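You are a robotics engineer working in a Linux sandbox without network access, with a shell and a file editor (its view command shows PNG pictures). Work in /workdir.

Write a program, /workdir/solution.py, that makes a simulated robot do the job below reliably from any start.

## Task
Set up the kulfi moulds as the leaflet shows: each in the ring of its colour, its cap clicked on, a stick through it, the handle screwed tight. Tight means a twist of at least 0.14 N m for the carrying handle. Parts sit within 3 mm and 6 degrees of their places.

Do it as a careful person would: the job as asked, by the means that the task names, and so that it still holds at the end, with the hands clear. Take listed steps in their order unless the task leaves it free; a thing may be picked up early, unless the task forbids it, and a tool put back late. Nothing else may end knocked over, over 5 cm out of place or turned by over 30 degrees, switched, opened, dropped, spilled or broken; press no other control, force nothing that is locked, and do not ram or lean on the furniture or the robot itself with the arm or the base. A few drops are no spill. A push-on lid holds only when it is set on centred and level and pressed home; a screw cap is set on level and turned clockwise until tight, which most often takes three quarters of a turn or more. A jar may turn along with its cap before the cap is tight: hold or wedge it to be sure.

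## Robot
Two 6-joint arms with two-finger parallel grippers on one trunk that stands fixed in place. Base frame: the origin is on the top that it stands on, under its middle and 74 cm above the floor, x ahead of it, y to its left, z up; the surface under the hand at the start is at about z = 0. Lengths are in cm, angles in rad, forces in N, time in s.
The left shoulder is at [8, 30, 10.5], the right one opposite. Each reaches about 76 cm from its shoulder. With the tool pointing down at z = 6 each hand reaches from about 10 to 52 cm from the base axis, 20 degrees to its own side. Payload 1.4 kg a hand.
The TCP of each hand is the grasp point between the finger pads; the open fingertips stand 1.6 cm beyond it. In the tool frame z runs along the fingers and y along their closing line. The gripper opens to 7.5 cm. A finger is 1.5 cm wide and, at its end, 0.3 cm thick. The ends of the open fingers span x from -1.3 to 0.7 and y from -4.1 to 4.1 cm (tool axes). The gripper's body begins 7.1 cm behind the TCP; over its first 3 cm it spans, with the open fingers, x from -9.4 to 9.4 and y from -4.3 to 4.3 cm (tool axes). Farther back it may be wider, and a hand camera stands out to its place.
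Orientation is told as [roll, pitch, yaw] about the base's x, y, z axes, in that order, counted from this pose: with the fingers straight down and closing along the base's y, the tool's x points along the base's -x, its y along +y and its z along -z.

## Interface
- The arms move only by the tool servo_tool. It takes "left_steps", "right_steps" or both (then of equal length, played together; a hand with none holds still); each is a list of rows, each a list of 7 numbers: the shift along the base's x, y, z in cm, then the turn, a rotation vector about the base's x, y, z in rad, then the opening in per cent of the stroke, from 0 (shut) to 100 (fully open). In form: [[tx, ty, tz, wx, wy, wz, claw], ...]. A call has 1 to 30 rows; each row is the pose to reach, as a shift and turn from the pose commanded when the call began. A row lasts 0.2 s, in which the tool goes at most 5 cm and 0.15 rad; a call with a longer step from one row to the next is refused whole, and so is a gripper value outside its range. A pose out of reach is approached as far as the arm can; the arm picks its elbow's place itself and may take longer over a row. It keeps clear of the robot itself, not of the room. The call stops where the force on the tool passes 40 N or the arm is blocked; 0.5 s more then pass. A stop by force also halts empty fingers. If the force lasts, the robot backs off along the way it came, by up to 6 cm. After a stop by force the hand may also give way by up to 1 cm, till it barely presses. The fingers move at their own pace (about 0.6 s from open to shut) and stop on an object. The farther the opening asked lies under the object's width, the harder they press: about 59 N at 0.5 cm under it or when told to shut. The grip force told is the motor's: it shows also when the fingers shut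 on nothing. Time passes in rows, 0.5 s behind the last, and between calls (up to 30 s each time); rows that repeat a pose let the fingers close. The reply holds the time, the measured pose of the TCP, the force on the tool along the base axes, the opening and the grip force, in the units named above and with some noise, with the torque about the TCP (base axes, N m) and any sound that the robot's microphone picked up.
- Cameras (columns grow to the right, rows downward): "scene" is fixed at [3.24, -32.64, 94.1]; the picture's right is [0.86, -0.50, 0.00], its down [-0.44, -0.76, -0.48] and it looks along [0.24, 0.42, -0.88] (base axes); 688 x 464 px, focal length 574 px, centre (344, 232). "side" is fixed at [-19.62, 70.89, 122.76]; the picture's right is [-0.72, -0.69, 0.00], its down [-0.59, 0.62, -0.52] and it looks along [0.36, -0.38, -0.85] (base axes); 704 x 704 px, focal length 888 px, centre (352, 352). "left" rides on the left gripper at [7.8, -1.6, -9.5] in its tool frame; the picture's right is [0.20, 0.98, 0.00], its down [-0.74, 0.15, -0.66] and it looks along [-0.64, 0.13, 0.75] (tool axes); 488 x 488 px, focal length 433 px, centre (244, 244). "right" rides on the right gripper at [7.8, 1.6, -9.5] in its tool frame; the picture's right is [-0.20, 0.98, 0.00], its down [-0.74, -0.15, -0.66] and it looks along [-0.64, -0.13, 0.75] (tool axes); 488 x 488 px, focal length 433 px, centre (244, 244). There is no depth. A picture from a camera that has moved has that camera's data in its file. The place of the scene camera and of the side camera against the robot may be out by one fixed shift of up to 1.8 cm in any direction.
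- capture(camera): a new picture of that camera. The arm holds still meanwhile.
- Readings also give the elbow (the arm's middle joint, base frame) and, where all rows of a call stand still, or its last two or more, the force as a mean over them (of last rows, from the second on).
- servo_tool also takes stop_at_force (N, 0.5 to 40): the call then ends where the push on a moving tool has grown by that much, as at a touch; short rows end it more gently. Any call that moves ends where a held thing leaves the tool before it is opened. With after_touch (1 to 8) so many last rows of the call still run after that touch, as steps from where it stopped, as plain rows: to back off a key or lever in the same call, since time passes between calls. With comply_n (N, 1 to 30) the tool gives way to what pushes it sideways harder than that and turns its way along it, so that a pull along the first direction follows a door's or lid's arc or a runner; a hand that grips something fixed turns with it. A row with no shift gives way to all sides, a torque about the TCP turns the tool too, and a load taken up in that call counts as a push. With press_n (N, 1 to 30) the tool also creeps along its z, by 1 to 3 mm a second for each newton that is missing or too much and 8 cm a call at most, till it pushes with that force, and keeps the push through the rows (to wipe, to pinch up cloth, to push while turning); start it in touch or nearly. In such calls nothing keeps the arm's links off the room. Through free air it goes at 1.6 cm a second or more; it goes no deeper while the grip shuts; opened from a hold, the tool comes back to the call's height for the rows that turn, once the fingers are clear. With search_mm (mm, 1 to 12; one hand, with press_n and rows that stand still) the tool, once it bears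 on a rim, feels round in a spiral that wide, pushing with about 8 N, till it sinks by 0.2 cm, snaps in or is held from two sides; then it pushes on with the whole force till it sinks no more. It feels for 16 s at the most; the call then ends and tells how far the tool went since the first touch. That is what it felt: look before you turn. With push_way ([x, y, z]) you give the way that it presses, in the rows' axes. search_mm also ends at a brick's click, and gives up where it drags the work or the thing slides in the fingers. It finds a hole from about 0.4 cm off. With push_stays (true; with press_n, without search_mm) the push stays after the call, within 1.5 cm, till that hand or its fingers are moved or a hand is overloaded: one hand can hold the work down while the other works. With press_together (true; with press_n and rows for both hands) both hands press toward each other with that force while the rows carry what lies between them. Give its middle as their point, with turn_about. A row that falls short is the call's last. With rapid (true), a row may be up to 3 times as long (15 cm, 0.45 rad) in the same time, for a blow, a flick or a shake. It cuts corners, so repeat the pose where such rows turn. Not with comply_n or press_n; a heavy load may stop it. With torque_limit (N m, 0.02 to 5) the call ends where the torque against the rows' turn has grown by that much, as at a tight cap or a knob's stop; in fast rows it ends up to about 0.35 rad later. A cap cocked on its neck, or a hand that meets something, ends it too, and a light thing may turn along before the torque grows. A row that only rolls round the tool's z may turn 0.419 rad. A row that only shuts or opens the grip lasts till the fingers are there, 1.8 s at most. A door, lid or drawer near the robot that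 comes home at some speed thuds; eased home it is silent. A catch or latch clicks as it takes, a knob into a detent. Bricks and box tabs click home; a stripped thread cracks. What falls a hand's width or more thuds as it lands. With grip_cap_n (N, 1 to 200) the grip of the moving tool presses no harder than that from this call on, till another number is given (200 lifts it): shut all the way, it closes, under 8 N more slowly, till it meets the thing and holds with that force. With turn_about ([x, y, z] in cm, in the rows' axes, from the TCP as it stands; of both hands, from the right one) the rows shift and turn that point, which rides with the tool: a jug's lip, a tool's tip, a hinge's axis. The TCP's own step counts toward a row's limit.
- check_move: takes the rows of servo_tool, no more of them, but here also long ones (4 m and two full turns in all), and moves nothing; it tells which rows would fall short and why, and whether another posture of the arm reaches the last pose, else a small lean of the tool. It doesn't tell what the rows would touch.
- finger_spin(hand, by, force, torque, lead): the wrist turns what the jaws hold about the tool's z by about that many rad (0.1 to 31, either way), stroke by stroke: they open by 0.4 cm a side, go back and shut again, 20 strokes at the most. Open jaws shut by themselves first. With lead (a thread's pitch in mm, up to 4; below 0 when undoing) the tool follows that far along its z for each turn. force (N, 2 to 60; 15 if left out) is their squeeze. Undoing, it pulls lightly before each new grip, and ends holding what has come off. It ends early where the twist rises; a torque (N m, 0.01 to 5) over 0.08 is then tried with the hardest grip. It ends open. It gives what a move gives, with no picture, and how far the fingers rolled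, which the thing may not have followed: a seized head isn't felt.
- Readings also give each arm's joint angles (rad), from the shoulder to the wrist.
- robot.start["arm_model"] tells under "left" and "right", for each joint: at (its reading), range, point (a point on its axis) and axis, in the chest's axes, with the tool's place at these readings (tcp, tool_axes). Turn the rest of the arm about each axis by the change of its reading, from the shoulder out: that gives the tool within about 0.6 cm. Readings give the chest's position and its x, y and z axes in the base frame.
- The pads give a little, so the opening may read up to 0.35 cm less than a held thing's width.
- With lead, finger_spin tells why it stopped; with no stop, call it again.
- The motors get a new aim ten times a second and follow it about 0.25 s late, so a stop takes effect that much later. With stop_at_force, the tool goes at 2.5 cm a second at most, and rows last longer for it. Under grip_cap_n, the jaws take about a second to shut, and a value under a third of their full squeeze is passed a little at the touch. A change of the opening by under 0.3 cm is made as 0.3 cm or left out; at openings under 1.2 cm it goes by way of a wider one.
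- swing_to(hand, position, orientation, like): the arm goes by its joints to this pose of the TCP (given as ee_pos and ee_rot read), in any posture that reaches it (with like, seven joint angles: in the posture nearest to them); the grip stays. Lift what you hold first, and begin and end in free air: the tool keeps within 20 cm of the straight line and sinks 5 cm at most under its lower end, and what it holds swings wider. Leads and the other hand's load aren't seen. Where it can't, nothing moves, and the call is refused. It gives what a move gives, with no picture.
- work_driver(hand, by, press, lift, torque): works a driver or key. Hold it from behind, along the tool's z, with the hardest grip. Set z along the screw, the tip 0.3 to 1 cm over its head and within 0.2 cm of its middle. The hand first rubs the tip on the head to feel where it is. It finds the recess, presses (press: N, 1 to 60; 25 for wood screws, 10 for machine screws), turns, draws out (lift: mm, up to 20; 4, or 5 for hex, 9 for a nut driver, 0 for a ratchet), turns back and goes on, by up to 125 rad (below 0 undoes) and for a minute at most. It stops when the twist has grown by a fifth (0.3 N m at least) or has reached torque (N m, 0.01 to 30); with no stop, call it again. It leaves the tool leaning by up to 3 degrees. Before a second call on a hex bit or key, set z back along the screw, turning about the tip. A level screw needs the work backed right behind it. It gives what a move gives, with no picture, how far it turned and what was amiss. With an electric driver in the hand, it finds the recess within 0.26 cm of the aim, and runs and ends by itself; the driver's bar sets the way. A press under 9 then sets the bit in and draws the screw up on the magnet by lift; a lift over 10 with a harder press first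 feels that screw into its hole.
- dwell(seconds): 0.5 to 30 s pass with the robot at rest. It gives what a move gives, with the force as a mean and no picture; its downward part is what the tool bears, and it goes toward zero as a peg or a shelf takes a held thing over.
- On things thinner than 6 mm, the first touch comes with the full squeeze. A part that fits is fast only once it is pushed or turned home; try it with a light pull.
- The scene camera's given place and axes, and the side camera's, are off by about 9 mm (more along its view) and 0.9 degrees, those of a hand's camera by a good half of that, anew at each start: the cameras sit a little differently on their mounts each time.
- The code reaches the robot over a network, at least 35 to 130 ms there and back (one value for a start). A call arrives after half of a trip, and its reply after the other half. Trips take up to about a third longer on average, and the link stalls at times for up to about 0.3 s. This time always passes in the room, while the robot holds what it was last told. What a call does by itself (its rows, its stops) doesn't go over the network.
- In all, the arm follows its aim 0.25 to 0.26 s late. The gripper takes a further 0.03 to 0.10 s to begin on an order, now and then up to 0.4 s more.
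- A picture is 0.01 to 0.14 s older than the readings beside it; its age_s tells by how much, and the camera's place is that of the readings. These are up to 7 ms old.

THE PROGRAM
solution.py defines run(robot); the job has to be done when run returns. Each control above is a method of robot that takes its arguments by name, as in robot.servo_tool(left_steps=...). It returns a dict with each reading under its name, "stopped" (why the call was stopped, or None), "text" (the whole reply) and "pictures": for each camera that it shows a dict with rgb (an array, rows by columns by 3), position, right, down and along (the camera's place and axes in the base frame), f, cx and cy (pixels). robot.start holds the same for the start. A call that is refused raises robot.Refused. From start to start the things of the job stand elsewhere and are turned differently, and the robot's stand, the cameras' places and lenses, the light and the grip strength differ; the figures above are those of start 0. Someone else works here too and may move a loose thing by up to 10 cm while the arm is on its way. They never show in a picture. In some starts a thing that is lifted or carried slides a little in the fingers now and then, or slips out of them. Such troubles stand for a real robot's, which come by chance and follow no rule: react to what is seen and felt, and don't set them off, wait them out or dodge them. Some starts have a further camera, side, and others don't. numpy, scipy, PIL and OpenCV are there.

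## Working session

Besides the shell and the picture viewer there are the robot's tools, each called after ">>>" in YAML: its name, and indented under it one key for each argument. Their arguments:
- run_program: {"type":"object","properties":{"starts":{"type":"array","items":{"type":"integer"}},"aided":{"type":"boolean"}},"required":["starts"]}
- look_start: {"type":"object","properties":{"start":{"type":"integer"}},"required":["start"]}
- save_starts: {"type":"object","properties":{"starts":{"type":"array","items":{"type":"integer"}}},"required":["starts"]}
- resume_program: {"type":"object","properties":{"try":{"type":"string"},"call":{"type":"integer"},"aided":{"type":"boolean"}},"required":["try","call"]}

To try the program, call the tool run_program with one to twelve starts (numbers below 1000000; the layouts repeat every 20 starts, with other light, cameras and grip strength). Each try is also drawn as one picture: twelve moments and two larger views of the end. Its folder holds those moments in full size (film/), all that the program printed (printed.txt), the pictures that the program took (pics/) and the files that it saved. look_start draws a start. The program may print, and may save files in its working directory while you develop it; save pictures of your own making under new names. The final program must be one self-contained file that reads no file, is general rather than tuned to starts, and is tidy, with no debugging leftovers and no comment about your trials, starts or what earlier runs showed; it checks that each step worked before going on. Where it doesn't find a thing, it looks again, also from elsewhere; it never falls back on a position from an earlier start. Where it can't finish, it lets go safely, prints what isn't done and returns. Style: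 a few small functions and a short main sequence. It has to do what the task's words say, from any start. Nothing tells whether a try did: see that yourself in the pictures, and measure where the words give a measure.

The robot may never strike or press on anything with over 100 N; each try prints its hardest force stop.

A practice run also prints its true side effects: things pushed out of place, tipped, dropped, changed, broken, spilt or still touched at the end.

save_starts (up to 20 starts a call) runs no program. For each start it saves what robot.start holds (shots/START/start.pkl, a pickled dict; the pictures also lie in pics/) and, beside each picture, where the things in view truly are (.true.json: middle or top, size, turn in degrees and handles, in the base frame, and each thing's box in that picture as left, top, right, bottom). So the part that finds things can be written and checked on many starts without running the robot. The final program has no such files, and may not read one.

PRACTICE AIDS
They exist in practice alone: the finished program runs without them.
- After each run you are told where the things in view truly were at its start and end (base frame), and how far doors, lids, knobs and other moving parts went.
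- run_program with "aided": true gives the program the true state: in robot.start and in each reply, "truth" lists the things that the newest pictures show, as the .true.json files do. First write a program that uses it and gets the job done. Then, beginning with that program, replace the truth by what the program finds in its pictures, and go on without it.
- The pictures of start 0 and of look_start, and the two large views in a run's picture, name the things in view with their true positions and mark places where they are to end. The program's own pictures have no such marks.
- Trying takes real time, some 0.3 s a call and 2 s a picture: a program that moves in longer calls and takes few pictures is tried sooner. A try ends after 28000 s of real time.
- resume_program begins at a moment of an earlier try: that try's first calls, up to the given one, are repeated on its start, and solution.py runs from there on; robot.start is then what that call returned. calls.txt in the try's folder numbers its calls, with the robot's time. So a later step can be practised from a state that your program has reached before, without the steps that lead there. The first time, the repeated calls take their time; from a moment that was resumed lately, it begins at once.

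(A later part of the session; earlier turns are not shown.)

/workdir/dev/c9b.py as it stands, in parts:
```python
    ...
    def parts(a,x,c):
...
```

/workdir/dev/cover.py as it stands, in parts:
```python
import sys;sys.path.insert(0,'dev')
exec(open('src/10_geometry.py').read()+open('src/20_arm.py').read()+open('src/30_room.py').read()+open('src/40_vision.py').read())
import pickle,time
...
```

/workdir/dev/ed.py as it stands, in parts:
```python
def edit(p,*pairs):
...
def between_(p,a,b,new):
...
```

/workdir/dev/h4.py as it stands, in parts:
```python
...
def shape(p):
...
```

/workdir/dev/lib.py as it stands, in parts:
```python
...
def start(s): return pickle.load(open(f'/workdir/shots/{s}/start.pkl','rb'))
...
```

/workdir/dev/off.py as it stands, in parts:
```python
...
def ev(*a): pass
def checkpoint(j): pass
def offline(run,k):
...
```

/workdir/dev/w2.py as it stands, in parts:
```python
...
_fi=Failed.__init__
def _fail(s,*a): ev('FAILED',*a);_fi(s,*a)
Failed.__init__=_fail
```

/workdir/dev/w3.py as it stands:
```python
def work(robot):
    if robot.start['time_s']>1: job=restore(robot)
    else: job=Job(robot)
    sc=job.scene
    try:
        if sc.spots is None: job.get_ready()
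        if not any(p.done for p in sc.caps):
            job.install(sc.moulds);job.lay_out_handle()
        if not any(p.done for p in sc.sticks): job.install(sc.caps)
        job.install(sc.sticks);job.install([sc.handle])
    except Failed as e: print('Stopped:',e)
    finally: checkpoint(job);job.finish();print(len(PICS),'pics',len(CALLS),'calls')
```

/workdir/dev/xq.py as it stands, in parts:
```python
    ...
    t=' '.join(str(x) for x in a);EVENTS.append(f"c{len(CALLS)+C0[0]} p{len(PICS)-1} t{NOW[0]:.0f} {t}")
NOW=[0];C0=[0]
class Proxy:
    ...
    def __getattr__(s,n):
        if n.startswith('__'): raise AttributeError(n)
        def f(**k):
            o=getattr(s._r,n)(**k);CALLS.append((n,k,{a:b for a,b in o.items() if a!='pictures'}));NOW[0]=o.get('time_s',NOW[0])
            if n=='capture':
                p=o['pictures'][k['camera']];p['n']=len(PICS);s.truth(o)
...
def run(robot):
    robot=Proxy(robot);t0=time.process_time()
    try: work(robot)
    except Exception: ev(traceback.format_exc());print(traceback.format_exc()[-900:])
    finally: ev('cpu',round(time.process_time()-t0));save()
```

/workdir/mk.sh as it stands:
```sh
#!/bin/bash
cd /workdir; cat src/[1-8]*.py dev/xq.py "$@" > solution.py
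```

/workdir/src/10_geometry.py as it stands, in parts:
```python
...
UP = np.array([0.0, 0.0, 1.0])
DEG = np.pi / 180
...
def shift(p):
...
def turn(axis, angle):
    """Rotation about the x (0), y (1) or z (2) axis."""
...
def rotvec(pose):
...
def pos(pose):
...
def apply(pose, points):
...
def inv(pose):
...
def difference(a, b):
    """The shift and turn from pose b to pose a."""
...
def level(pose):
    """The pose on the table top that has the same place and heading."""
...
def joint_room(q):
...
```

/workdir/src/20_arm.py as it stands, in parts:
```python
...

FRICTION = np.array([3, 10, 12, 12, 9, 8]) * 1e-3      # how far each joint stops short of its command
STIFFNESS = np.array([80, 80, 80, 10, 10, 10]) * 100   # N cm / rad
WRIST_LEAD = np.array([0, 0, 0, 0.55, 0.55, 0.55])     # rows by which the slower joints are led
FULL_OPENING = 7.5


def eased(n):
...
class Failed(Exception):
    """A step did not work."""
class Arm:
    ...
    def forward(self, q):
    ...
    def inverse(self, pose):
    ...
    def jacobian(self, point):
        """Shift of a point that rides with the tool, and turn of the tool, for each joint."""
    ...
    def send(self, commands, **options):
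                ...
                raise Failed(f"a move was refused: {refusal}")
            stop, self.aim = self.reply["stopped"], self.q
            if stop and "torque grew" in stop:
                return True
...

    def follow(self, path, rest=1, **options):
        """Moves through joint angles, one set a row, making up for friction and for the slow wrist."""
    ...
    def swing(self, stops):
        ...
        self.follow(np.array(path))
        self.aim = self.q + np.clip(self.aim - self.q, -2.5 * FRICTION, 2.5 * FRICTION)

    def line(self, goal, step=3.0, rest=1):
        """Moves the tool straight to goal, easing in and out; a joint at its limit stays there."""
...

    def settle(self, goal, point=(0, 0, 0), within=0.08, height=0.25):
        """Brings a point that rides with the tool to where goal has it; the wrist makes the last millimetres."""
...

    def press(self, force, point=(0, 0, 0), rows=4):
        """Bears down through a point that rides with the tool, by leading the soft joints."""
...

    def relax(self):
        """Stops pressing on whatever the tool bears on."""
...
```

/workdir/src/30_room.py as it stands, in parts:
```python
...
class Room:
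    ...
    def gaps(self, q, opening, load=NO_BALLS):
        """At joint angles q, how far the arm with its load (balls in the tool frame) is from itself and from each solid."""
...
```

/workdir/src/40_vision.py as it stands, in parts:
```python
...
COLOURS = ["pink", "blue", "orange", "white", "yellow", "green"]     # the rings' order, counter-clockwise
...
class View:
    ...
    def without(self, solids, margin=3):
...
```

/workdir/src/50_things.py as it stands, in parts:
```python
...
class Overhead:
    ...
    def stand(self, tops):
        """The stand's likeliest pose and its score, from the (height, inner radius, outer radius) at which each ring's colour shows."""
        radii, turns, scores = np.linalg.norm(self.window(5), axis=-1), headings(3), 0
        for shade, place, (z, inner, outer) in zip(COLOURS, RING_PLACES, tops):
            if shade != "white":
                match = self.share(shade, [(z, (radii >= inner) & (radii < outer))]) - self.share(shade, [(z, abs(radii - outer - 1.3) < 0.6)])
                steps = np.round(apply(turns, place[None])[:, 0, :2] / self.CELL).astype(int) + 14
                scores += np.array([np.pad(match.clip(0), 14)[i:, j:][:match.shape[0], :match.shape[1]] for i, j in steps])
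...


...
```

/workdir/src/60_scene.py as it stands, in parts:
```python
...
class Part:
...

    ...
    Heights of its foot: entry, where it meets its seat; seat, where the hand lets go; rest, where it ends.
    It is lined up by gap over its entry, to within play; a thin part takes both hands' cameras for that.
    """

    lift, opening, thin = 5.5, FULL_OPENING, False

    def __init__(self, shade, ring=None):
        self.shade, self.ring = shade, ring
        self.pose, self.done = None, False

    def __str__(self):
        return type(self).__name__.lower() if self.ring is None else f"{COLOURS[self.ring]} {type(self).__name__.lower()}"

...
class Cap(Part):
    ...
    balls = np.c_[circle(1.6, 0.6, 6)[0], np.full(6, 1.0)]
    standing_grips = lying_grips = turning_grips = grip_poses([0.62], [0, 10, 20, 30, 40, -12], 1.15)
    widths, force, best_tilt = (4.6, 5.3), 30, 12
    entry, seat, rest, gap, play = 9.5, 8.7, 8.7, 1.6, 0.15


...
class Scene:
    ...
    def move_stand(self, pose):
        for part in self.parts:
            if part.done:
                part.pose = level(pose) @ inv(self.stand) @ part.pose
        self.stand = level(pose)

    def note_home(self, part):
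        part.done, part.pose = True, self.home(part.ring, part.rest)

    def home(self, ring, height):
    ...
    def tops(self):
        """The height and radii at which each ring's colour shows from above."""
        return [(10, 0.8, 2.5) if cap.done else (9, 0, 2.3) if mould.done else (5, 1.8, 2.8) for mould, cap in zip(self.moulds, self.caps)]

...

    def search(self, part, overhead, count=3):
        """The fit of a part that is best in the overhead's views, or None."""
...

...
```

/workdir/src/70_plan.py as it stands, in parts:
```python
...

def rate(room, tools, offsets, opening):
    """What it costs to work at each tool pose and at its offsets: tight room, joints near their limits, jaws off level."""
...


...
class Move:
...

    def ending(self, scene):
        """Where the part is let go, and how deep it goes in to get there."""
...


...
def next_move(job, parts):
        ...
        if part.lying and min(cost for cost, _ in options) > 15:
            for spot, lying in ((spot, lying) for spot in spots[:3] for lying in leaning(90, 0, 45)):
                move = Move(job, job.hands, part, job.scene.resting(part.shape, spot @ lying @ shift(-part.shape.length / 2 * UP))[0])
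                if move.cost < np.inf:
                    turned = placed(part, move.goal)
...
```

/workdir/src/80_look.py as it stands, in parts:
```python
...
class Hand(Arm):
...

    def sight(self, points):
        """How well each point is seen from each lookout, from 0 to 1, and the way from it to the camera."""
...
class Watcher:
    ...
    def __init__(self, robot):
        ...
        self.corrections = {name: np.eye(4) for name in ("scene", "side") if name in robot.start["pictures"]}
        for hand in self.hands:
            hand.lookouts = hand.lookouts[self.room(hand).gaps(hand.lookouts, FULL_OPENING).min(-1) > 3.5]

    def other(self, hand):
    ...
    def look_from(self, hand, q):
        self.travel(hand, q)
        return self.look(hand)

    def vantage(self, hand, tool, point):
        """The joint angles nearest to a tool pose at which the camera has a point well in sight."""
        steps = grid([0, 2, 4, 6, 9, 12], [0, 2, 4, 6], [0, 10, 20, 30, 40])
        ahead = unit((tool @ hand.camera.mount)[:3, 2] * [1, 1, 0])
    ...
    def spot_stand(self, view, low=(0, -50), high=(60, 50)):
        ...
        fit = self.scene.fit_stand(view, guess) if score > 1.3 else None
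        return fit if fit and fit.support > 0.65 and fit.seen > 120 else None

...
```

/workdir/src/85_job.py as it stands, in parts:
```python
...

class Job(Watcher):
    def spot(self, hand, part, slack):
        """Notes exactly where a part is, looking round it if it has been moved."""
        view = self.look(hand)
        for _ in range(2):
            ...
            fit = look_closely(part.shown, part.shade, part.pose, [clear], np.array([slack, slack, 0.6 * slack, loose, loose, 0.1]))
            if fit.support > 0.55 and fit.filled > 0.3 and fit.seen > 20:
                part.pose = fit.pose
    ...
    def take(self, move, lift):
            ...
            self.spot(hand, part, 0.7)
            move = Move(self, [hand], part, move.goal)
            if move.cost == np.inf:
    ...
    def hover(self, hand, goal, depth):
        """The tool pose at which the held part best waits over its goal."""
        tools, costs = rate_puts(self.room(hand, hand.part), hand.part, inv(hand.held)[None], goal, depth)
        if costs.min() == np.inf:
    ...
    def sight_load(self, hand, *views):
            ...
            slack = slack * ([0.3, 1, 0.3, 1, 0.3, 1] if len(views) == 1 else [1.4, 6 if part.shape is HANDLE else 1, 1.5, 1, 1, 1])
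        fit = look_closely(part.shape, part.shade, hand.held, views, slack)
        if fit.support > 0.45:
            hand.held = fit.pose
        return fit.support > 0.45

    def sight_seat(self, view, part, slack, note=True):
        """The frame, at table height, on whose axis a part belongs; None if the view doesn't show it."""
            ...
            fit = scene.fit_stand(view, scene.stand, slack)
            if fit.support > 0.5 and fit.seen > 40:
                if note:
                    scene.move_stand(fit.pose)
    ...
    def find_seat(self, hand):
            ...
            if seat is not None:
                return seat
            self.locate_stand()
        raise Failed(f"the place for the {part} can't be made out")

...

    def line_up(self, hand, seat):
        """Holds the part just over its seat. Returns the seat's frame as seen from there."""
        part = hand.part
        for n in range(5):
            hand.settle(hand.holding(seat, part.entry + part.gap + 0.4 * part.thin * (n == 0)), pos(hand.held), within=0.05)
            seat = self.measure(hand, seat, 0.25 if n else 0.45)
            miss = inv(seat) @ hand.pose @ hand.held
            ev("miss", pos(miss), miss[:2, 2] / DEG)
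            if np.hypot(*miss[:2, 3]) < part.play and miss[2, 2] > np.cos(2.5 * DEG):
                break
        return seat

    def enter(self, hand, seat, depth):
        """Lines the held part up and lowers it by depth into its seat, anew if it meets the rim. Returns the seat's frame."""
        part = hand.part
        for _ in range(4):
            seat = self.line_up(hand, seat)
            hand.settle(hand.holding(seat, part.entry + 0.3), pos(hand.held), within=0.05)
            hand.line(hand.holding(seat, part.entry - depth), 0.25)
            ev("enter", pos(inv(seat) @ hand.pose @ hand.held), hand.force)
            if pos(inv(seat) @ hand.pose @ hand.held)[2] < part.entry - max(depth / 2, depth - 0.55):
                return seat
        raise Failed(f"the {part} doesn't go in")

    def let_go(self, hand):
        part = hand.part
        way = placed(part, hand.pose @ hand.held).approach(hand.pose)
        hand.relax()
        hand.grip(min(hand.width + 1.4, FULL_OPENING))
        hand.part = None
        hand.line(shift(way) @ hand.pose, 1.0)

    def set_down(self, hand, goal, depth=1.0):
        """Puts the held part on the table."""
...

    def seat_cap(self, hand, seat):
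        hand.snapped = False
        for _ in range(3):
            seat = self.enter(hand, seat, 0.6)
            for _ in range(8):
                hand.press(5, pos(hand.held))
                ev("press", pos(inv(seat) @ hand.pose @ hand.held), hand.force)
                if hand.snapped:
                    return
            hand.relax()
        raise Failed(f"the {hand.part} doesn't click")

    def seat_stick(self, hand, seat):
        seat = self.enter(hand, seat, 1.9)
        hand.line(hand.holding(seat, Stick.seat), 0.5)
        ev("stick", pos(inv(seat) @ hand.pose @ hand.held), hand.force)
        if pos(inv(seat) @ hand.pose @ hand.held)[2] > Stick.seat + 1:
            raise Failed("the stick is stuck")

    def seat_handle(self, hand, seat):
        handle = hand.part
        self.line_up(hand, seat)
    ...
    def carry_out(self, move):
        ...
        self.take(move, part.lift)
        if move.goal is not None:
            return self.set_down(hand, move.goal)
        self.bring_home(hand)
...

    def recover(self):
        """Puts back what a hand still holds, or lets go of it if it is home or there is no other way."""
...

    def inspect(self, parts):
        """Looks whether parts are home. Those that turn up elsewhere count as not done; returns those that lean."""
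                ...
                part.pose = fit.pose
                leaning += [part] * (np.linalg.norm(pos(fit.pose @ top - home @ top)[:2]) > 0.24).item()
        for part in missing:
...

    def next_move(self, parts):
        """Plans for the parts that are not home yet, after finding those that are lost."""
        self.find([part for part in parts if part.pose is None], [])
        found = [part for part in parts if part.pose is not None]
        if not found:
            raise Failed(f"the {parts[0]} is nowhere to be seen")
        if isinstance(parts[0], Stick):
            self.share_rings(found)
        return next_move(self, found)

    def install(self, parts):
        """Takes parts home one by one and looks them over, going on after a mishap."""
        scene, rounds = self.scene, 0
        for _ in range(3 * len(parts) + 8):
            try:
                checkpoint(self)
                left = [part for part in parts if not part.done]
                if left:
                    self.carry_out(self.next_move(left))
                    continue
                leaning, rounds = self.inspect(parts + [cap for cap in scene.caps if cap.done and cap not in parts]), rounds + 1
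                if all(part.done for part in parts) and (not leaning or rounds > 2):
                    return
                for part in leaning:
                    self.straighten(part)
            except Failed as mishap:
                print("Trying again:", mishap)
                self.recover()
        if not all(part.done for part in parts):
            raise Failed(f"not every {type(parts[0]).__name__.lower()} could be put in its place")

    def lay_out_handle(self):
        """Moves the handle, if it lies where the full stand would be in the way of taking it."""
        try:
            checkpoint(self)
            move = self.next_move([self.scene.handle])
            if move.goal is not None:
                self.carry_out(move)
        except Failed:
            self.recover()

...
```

```bash
cd /workdir && python3 - <<'E'
exec(open('dev/ed.py').read())
# ---- arm
edit('src/20_arm.py',
('FRICTION = np.array([3, 10, 12, 12, 9, 8]) * 1e-3 ','FRICTION = np.array([4, 12, 12, 12, 10, 8]) * 1e-3'),
('''            stop, self.aim = self.reply["stopped"], self.q
''','''            stop = self.reply["stopped"]
            self.aim = self.q if stop else inverse(self.nominal, part[-1])
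'''),
('''        self.aim = self.q + np.clip(self.aim - self.q, -2.5 * FRICTION, 2.5 * FRICTION)

    def line''','''        short = stops[-1] - self.q
        self.aim = self.aim - np.where(abs(short) > 0.03, 1, 0.2) * short

    def line'''))
between_('src/20_arm.py','    def settle','    def press','''    def arc(self, goal, point, height):
        """The pose from which the shoulder alone lowers a point that rides with the tool by height, ending at goal."""
        return self.forward(self.inverse(goal) + SHOULDER * height / self.jacobian(point)[2, 1])

    def dip(self, goal, point):
        """Brings a point to the height at which goal has it. The shoulder does it alone, so that no other joint's friction throws it aside."""
        rise = pos((goal - self.pose) @ shift(point))[2]
        if abs(rise) > 0.12:
            self.follow(self.q + np.outer(eased(int(abs(rise) / 0.25) + 1), SHOULDER * rise / self.jacobian(point)[2, 1]))

    def trim(self, goal, point, within):
        """Brings a point the last millimetres sideways to where goal has it, with the wrist alone."""
        weights = np.array([1, 1, 0.1, 2, 2, 2])
        for _ in range(4):
            miss = difference(goal @ shift(point), self.pose @ shift(point))
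            if np.hypot(*miss[:2]) < within:
                return
            change = np.linalg.lstsq(weights[:, None] * self.jacobian(point)[:, 3:], weights * miss, rcond=None)[0]
            self.follow(np.array([self.q + np.r_[0, 0, 0, change]]))

    def settle(self, goal, point=(0, 0, 0), within=0.08, height=0.25):
        """Brings a point that rides with the tool to where goal has it."""
        for _ in range(4):
            miss = difference(goal @ shift(point), self.pose @ shift(point))
            if np.hypot(*miss[:2]) > 0.6 or abs(miss[2]) > 0.8 or np.linalg.norm(miss[3:]) > 2.5 * DEG:
                self.line(goal, 0.6, rest=0)
            elif abs(miss[2]) > height:
                self.dip(goal, point)
        self.trim(goal, point, within)

''')
edit('src/20_arm.py',("FULL_OPENING = 7.5\n","SHOULDER, FULL_OPENING = np.eye(6)[1], 7.5\n"))
# ---- things / scene
edit('src/50_things.py',
('''        """The stand's likeliest pose and its score, from the (height, inner radius, outer radius) at which each ring's colour shows."""''',
 '''        """The stand's likeliest pose and its score, from the circles (height, inner radius, outer radius) in which each ring's colour shows."""'''),
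('for shade, place, (z, inner, outer) in zip(COLOURS, RING_PLACES, tops):','for shade, place, circles in zip(COLOURS, RING_PLACES, tops):'),
('''                match = self.share(shade, [(z, (radii >= inner) & (radii < outer))]) - self.share(shade, [(z, abs(radii - outer - 1.3) < 0.6)])
''','''                match = self.share(shade, [(z, (radii >= inner) & (radii < outer)) for z, inner, outer in circles])
                match -= self.share(shade, [(z, abs(radii - outer - 1.3) < 0.6) for z, _, outer in circles])
'''))
edit('src/60_scene.py',
('''        """The height and radii at which each ring's colour shows from above."""
        return [(10, 0.8, 2.5) if cap.done else (9, 0, 2.3) if mould.done else (5, 1.8, 2.8) for mould, cap in zip(self.moulds, self.caps)]''',
'''        """The heights and radii at which each ring's colour shows from above."""
        return [[(5, 0, 2.8), (10, 0, 2.5) if cap.done else (9.5, 0, 2.2)] if mould.done else [(5, 1.8, 2.8)] for mould, cap in zip(self.moulds, self.caps)]'''),
('''    lift, opening, thin = 5.5, FULL_OPENING, False
''','''    lift, opening, thin, most_tilt = 5.5, FULL_OPENING, False, 180
'''),
('''        self.pose, self.done = None, False

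    def __str__''','''        self.pose, self.done, self.failed_tools = None, False, ()

    def __str__'''),
('''    It is lined up by gap over its entry, to within play; a thin part takes both hands' cameras for that.
''','''    It is lined up by gap over its entry, to within play; a thin part takes both hands' cameras for that.
    It is best held by a hand that leans by best_tilt, and pressed home by one that leans by no more than most_tilt.
'''),
('grip_poses([0.62], [0, 10, 20, 30, 40, -12], 1.15)','grip_poses([0.62], [0, 7, 14, 20, 30, 40, 50, -12], 1.15)'),
('widths, force, best_tilt = (4.6, 5.3), 30, 12','widths, force, best_tilt, most_tilt = (4.6, 5.3), 40, 10, 20'),
('''        for part in self.parts:
            if part.done:
                part.pose = level(pose) @ inv(self.stand) @ part.pose
        self.stand = level(pose)
''','''        self.stand = level(pose)
        for part in self.parts:
            if part.done:
                self.note_home(part)
'''))
# ---- planning
between_('src/70_plan.py','def rate(room','    def ending','''def rate(room, tools, offsets, opening, leeway):
    """What it costs to work at each tool pose and at its offsets: tight room, joints near their limits, jaws off level.

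    Plans are made with no leeway, and carried out with some.
    """
    q = room.arm.inverse(shift(offsets) @ tools)
    slant, spare = abs(tools[..., 2, 1]), joint_room(q).min(0)
    able, costs = (spare > 0.06 - 0.1 * leeway) & (slant < 0.42 + 0.2 * leeway), np.full(spare.shape, np.inf)
    if able.any():
        gaps, (_, _, elbow, _, yaw, roll) = room.gaps(q[:, able], opening).min(0), q[0, able].T
        tight = 0.4 * (2 - gaps).clip(0)**2 + 10 * (0.15 - gaps).clip(0)
        costs[able] = (np.where(gaps.min(-1) > 0.15 - leeway, tight.sum(-1), np.inf) + 5 * slant[able]
                       + 30 * (0.25 - spare[able]).clip(0)**2 + 0.6 * yaw**2 + 0.4 * roll**2 + 8 * (1.1 - elbow).clip(0)**2)
    return costs


def tilt(tools):
    return np.arccos(-tools[..., 2, 2].clip(-1, 1)) / DEG


def likeness(tools, tool):
    return 1 - np.tanh(3 * np.linalg.norm(rotvec(tools @ inv(tool)), axis=-1))


def rate_takes(room, part, grips, leeway):
    """Tool poses, by grip and spin, to take a part, and their costs."""
    tools = squared(part.pose) @ SPINS @ grips[:, None]
    way = part.approach(tools)
    costs = rate(room, tools, np.array([0 * way, way / 2, way, 0 * way + part.lift * UP]), part.opening, leeway)
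    costs += sum(3 * likeness(tools, tool)**0.3 for tool in part.failed_tools)
    return tools, costs + (0.04 * abs(tilt(grips) - part.best_tilt) + 6 * abs(grips[:, 2, 1]))[:, None]


def rate_puts(room, part, grips, goal, depth, leeway):
    """Tool poses, by grip and spin, to put a part at goal from by depth higher up, and their costs."""
    tools = squared(goal) @ SPINS @ grips[:, None]
    return tools, rate(room, tools, np.outer([0, 0.5, 1], (depth + HOVER) * UP)[:, None, None], part.widths[1] + 1.3, leeway)


class Move:
    """The cheapest way for one of some hands to take a part to a goal: its home, or a place on the table."""

    def __init__(self, job, hands, part, goal=None, leeway=0):
        self.part, self.goal, self.cost, grips = part, goal, np.inf, part.grips(goal)
        for hand in hands:
            room = job.room(hand)
            room.solids += job.scene.stacks() if part.shape is HANDLE and goal is None else []
            tools, takes = rate_takes(room, part, grips, leeway)
            takes += (0.7 * (tilt(grips) - part.most_tilt).clip(0)[:, None] if goal is None else 0) - (2 * likeness(tools, hand.pose) if leeway else 0)
            able = np.flatnonzero(takes.min(1) < np.inf)
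            if len(able):
                _, puts = rate_puts(job.room(hand, part), part, inv(clamped(inv(grips[able]))), *self.ending(job.scene), leeway)
                costs = takes[able].min(1) + puts.min(1)
                if costs.min() < self.cost:
                    grip = able[costs.argmin()]
                    self.cost, self.hand, self.tool = costs.min(), hand, tools[grip, takes[grip].argmin()]

''')
edit('src/70_plan.py',('''            for spot, lying in ((spot, lying) for spot in spots[:3] for lying in leaning(90, 0, 45)):
                move = Move(job, job.hands, part, job.scene.resting(part.shape, spot @ lying @ shift(-part.shape.length / 2 * UP))[0])
''','''            for spot, lying in ((spot, lying) for spot in spots[:3] for lying in job.scene.lying_at(spot, part.shape)):
                move = Move(job, job.hands, part, lying)
'''))
edit('src/60_scene.py',('''    def search(self, part''','''    def lying_at(self, spot, shape):
        return [self.resting(shape, spot @ lying @ shift(-shape.length / 2 * UP))[0] for lying in leaning(90, 0, 45)]

    def search(self, part'''))
# ---- look
edit('src/80_look.py',
('''    def sight(self, points):''','''    def over(self, seat, height):
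        """The tool pose that has the held part by height over its entry, on the arc along which the shoulder lowers it in."""
        return self.arc(self.holding(seat, self.part.entry - 0.25), pos(self.held), height + 0.25)

    def sight(self, points):'''),
('''        self.travel(hand, q)
        return self.look(hand)
''','''        self.travel(hand, q)
        return self.without_loads(self.look(hand))

    def without_loads(self, view):
        return view.without([solid.corners for hand in self.hands if hand.part for solid in hand.part.shape.solids(hand.pose @ hand.held)])
'''),
("return fit if fit and fit.support > 0.65 and fit.seen > 120 else None",
 "return fit if fit and fit.support > 0.65 - 0.035 * sum(mould.done for mould in self.scene.moulds) and fit.seen > 120 else None"))
# ---- job
edit('src/85_job.py',
("if fit.support > 0.55 and fit.filled > 0.3 and fit.seen > 20:","if fit.support > 0.48 and fit.filled > 0.3 and fit.seen > 20:"),
("move = Move(self, [hand], part, move.goal)","move = Move(self, [hand], part, move.goal, 0.5)"),
("inv(hand.held)[None], goal, depth)","inv(hand.held)[None], goal, depth, 1)"),
('''        fit = look_closely(part.shape, part.shade, hand.held, views, slack)
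        if fit.support > 0.45:
''','''        fit = look_closely(part.shape, part.shade, hand.held, views, slack)
        if fit.support < 0.5 and len(views) > part.thin:
            slipped = [turn(1, angle * DEG) @ hand.held for angle in (-24, -12, 0, 12, 24)]
            fit = max((look_closely(part.shape, part.shade, held, views, slack * [1.5, 1, 2, 1, 1, 1]) for held in slipped), key=lambda fit: fit.support)
        if fit.support > 0.45:
'''),
('''        for hand in self.hands:
            view = view.without([solid.corners for solid in hand.part.shape.solids(hand.pose @ hand.held)] if hand.part else [])
        under = {Cap''','''        view, under = self.without_loads(view), {Cap'''),
("            if fit.support > 0.5 and fit.seen > 40:\n                if note:","            if fit.support > 0.45 and fit.seen > 40:\n                if note:"),
("                return seat\n            self.locate_stand()\n","                return seat\n            self.stand_views()\n"),
)
between_('src/85_job.py','    def line_up','    def let_go','''    def line_up(self, hand, seat):
        """Holds the part just over its seat. Returns the seat's frame as seen from there."""
        part = hand.part
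        for n in range(5):
            hand.settle(hand.over(seat, part.gap + 0.4 * part.thin * (n == 0)), pos(hand.held), within=0.05)
            seat = self.measure(hand, seat, 0.25 if n else 0.45)
            height = pos(inv(seat) @ hand.pose @ hand.held)[2] - part.entry
            miss = difference(hand.pose @ hand.held, hand.over(seat, height) @ hand.held)
            ev("miss", miss[:2], round(height, 2), miss[3:5] / DEG)
            if np.hypot(*miss[:2]) < part.play and np.linalg.norm(miss[3:]) < 2.5 * DEG:
                break
        return seat

    def enter(self, hand, seat, depth):
        """Lines the held part up and lowers it by depth into its seat, anew if it meets the rim. Returns the seat's frame."""
        part = hand.part
        for _ in range(4):
            seat, foot = self.line_up(hand, seat), pos(hand.held)
            hand.dip(hand.over(seat, 0.45), foot)
            hand.trim(hand.over(seat, pos(inv(seat) @ hand.pose @ hand.held)[2] - part.entry), foot, 0.05)
            ev("ready", pos(inv(seat) @ hand.pose @ hand.held), hand.force)
            for _ in range(2):
                hand.dip(hand.over(seat, -0.6), foot)
            ev("dipped", pos(inv(seat) @ hand.pose @ hand.held), hand.force)
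            if depth > 0.6:
                hand.line(hand.holding(seat, part.entry - depth), 0.25)
            ev("enter", pos(inv(seat) @ hand.pose @ hand.held), hand.force)
            if pos(inv(seat) @ hand.pose @ hand.held)[2] < part.entry - max(depth / 2, depth - 0.55):
                return seat
            hand.dip(hand.over(seat, part.gap), foot)
        raise Failed(f"the {part} doesn't go in")

''')
between_('src/85_job.py','    def seat_cap','    def seat_stick','''    def seat_cap(self, hand, seat):
        """Presses the cap ever harder until it clicks, and takes a fresh grip if it doesn't."""
        hand.snapped = False
        seat = self.enter(hand, seat, 0.6)
        tool = hand.holding(seat, Cap.seat + 0.1)
        for _ in range(3):
            with suppress(Failed):
                for _ in range(7):
                    if not hand.snapped:
                        hand.press(5, pos(hand.held))
                        ev("press", pos(inv(seat) @ hand.pose @ hand.held), hand.force)
            if hand.snapped:
                return
            hand.relax()
            hand.grip(hand.width + 1.2)
            hand.settle(tool, within=0.15)
            hand.grip(0, Cap.force)
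            hand.check_grip()
        raise Failed(f"the {hand.part} doesn't click")

''')
edit('src/85_job.py',('''        self.line_up(hand, seat)
        hand.settle(hand.holding(seat, handle.entry + 0.25), pos(hand.held), within=0.05)
        hand.line(hand.holding(seat, handle.seat), 0.2)
''','''        self.enter(hand, seat, 0.6)
'''))
between_('src/85_job.py','    def recover','    def inspect','''    def put_aside(self, hand):
        """Puts the held part back where it was, or else on a free place."""
        part = hand.part
        self.lift_clear(hand)
        goals = [] if isinstance(part, Stick) and not part.lying else [part.pose]
        for spot in staging_places(self, part, 5):
            goals += self.scene.lying_at(spot, part.shape) if part.thin else [spot]
        costs = [rate_puts(self.room(hand, part), part, inv(hand.held)[None], goal, 1, 0.5)[1].min() - 2 * (goal is part.pose) for goal in goals]
        self.set_down(hand, goals[np.argmin(costs)])

    def recover(self):
        """Puts down what a hand still holds, or lets go of it if it is home or there is no other way."""
        for hand in self.hands:
            part = hand.part
            if part is not None and not part.done:
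                with suppress(Failed):
                    self.put_aside(hand)
            if hand.part is not None:
                part.done, part.pose = False, None
                with suppress(Failed):
                    self.let_go(hand)

    def stand_views(self):
        """Finds the stand exactly. Returns views of it from above, each set right by the stand in it."""
        scene = self.scene
        for _ in range(3):
            views = []
            for view in self.scan(apply(scene.stand, RING_PLACES + 9 * UP), np.full(len(RING_PLACES), 2.2), 4):
                fit = self.spot_stand(view, pos(scene.stand) - 22, pos(scene.stand) + 22)
                if fit and fit.seen > 300:
                    scene.move_stand(fit.pose)
                    view.pose = inv(fit.pose) @ view.pose
                    views.append(view)
            for view in views:
                view.pose = scene.stand @ view.pose
            if len(views) > 1:
                return views
            self.locate_stand()
        raise Failed("the stand can't be looked over")

''')
edit('src/85_job.py',("> 0.24).item()","> 0.3).item()"))
between_('src/85_job.py','    def next_move','    def lay_out_handle','''    def next_move(self, parts):
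        """Plans for the parts that are not home yet. Those that are lost are looked for, and left till last if they don't turn up."""
        lost = [part for part in parts if part.pose is None]
        self.find(lost if len(lost) == len(parts) else [part for part in lost if part not in self.missed], [])
        self.missed, found = ([part for part in parts if (part.pose is None) is missing] for missing in (True, False))
        if not found:
            raise Failed(f"the {parts[0]} is nowhere to be seen")
        if isinstance(parts[0], Stick):
            self.share_rings(found)
        return next_move(self, found)

    def attempt(self, move):
        """Carries out a move; if it fails, that grip is less liked from then on."""
        try:
            self.carry_out(move)
        except Failed:
            move.part.failed_tools += (move.tool,)
            raise
        move.part.failed_tools = ()

    def install(self, parts):
        """Takes parts home one by one and looks them over, going on after a mishap."""
        scene, rounds, mishaps = self.scene, 0, 0
        for _ in range(4 * len(parts) + 8):
            try:
                checkpoint(self)
                left = [part for part in parts if not part.done]
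                if left:
                    self.attempt(self.next_move(left))
                    continue
                leaning, rounds = self.inspect(parts + [cap for cap in scene.caps if cap.done and cap not in parts]), rounds + 1
                if all(part.done for part in parts) and (not leaning or rounds > 2):
                    return
                for part in leaning:
                    self.straighten(part)
            except Failed as mishap:
                print("Mishap:", mishap)
                self.recover()
                mishaps += 1
                if mishaps > 7:
                    break
        if not all(part.done for part in parts):
            raise Failed(f"not every {type(parts[0]).__name__.lower()} could be put in its place")

''')
edit('src/85_job.py',("class Job(Watcher):\n","class Job(Watcher):\n    missed = ()\n\n"),
('''            if move.goal is not None:
                self.carry_out(move)''','''            if move.goal is not None:
                self.attempt(move)'''))
# ---- dev budget
edit('dev/xq.py',("        def f(**k):\n","        def f(**k):\n            if NOW[0]-T0[0]>BUDGET[0] or FAILS[0]>BUDGET[1]: raise RuntimeError('dev budget')\n"),
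("NOW=[0];C0=[0]","NOW=[0];C0=[0];T0=[0];FAILS=[0];BUDGET=[2400,6]"),
("robot=Proxy(robot);t0","robot=Proxy(robot);T0[0]=robot.start['time_s'];t0"),
("print(traceback.format_exc()[-900:])","print(traceback.format_exc()[-(500 if 'dev budget' not in traceback.format_exc() else 30):])"))
edit('dev/w2.py',("def _fail(s,*a): ev('FAILED',*a)","def _fail(s,*a): FAILS[0]+=1;ev('FAILED',*a)"))
E
cat > dev/t_put.py <<'E'
exec(open('/workdir/dev/off.py').read())
job=offline('027_start0',8);sc=job.scene
for p in sc.caps+sc.sticks+[sc.handle]: p.pose=None
sc.fixtures=[];sc.clutter=[]
for xy in[(33,21),(33,11),(28,16),(38.5,20),(28,21),(34.9,15.3),(27.5,26.2)]:
    sc.move_stand(shift([*xy,0])@turn(2,.5));out=[]
    for cap in sc.caps:
        g=cap.standing_grips;h=job.hands[0];c=rate_puts(job.room(h,cap),cap,g,sc.home(cap.ring,cap.seat),.8,0)[1].min(1);out.append(c[[0,1,2,3,4]].round(1))
    print(xy,*out)
E
python3 dev/t_put.py | sed 's/\[ */[/g; s/  */ /g'
```

```text
(33, 21) [2. 1.1 1. 1. 1.1] [1.3 0.8 0.8 0.9 0.9] [1.5 1.2 1.2 1.1 1.2] [1.2 0.8 0.9 0.9 1. ] [1.6 0.9 0.9 0.9 0.9] [2.4 1.4 1.3 1.3 1.4]
(33, 11) [3.3 1.2 0.9 0.9 0.9] [1.5 0.8 0.8 0.9 0.9] [1.6 1.3 1.2 1.1 1. ] [1.5 0.8 0.8 0.9 0.9] [3.2 1.3 0.9 0.9 1. ] [inf 2.1 1.4 1.4 1.5]
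(28, 16) [1.5 0.9 0.9 0.9 1. ] [1.2 0.8 0.8 0.9 0.9] [1.8 1.4 1.2 1.2 1.6] [1.2 0.8 0.8 0.9 0.9] [1.6 0.9 0.9 0.9 1. ] [2. 1.3 1.4 1.5 1.6]
(38.5, 20) [inf 1.8 1. 1. 1. ] [2.1 0.8 0.8 0.9 0.9] [1.5 1.2 1.2 1.1 1.1] [1.4 0.8 0.9 0.9 1. ] [3.3 1.1 0.9 0.9 0.9] [inf inf 1.4 1.3 1.4]
(28, 21) [1.5 1. 1. 1. 1. ] [1.2 0.8 0.8 0.9 0.9] [1.8 1.5 1.5 1.5 1.8] [1.2 0.8 0.8 0.9 1.1] [1.3 0.9 0.9 0.9 0.9] [1.9 1.2 1.4 1.4 1.5]
(34.9, 15.3) [3.3 1.3 0.9 0.9 1. ] [1.5 0.8 0.8 0.9 0.9] [1.6 1.3 1.2 1.1 1. ] [1.4 0.8 0.8 0.9 0.9] [3.1 1.1 0.9 0.9 0.9] [inf 1.9 1.4 1.4 1.5]
(27.5, 26.2) [1.5 1.1 1. 1.1 1.2] [1.2 0.8 0.8 0.9 0.9] [1.7 1.3 1.2 1.2 1.4] [1.4 1. 1. 1.1 1.3] [1.2 0.8 0.9 0.9 0.9] [1.7 1.3 1.3 1.3 1.3]
```

```bash
cd /workdir && ./mk.sh dev/w2.py dev/w3.py && python3 -c "
import ast;ast.parse(open('solution.py').read())" && python3 -m pyflakes solution.py 2>/dev/null | head; cat > dev/t_plan.py <<'E'
exec(open('/workdir/dev/off.py').read())
for r,ks in(('027_start0',(0,7,8,11)),('027_start28',(7,12))):
  for k in ks:
    job=offline(r,k);sc=job.scene
    for p in sc.parts: p.failed_tools=()
    left=[p for p in sc.moulds if not p.done] or ([sc.handle] if k==7 else [p for p in sc.caps if not p.done])
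    if left[0].pose is None: continue
    t=time.time();m=next_move(job,left);print(r,k,m.part,m.hand.side,round(m.cost,1),tilt(m.tool).round(),m.goal is not None and pos(m.goal),round(time.time()-t,1))
    m.part.failed_tools+=(m.tool,);m=Move(job,[m.hand],m.part,m.goal,.5);print('   ',round(m.cost,1),tilt(m.tool).round())
E
python3 dev/t_plan.py; rm -rf runs/027_start28/pics/[2-9][0-9][0-9][0-9]_*
```

```text
027_start0 0 pink mould left 0.6 25.0 False 0.2
    1.6 25.0
027_start0 8 pink cap left 2.6 7.0 False 0.3
    3.5 7.0
027_start0 11 white cap right 3.5 31.0 [14.   10.93  0.  ] 3.9
    4.0 10.0
027_start28 7 handle left 6.8 2.0 [21.72 55.35  1.85] 1.1
    7.9 2.0
027_start28 12 yellow cap left 5.6 7.0 False 0.1
    7.8 12.0
```

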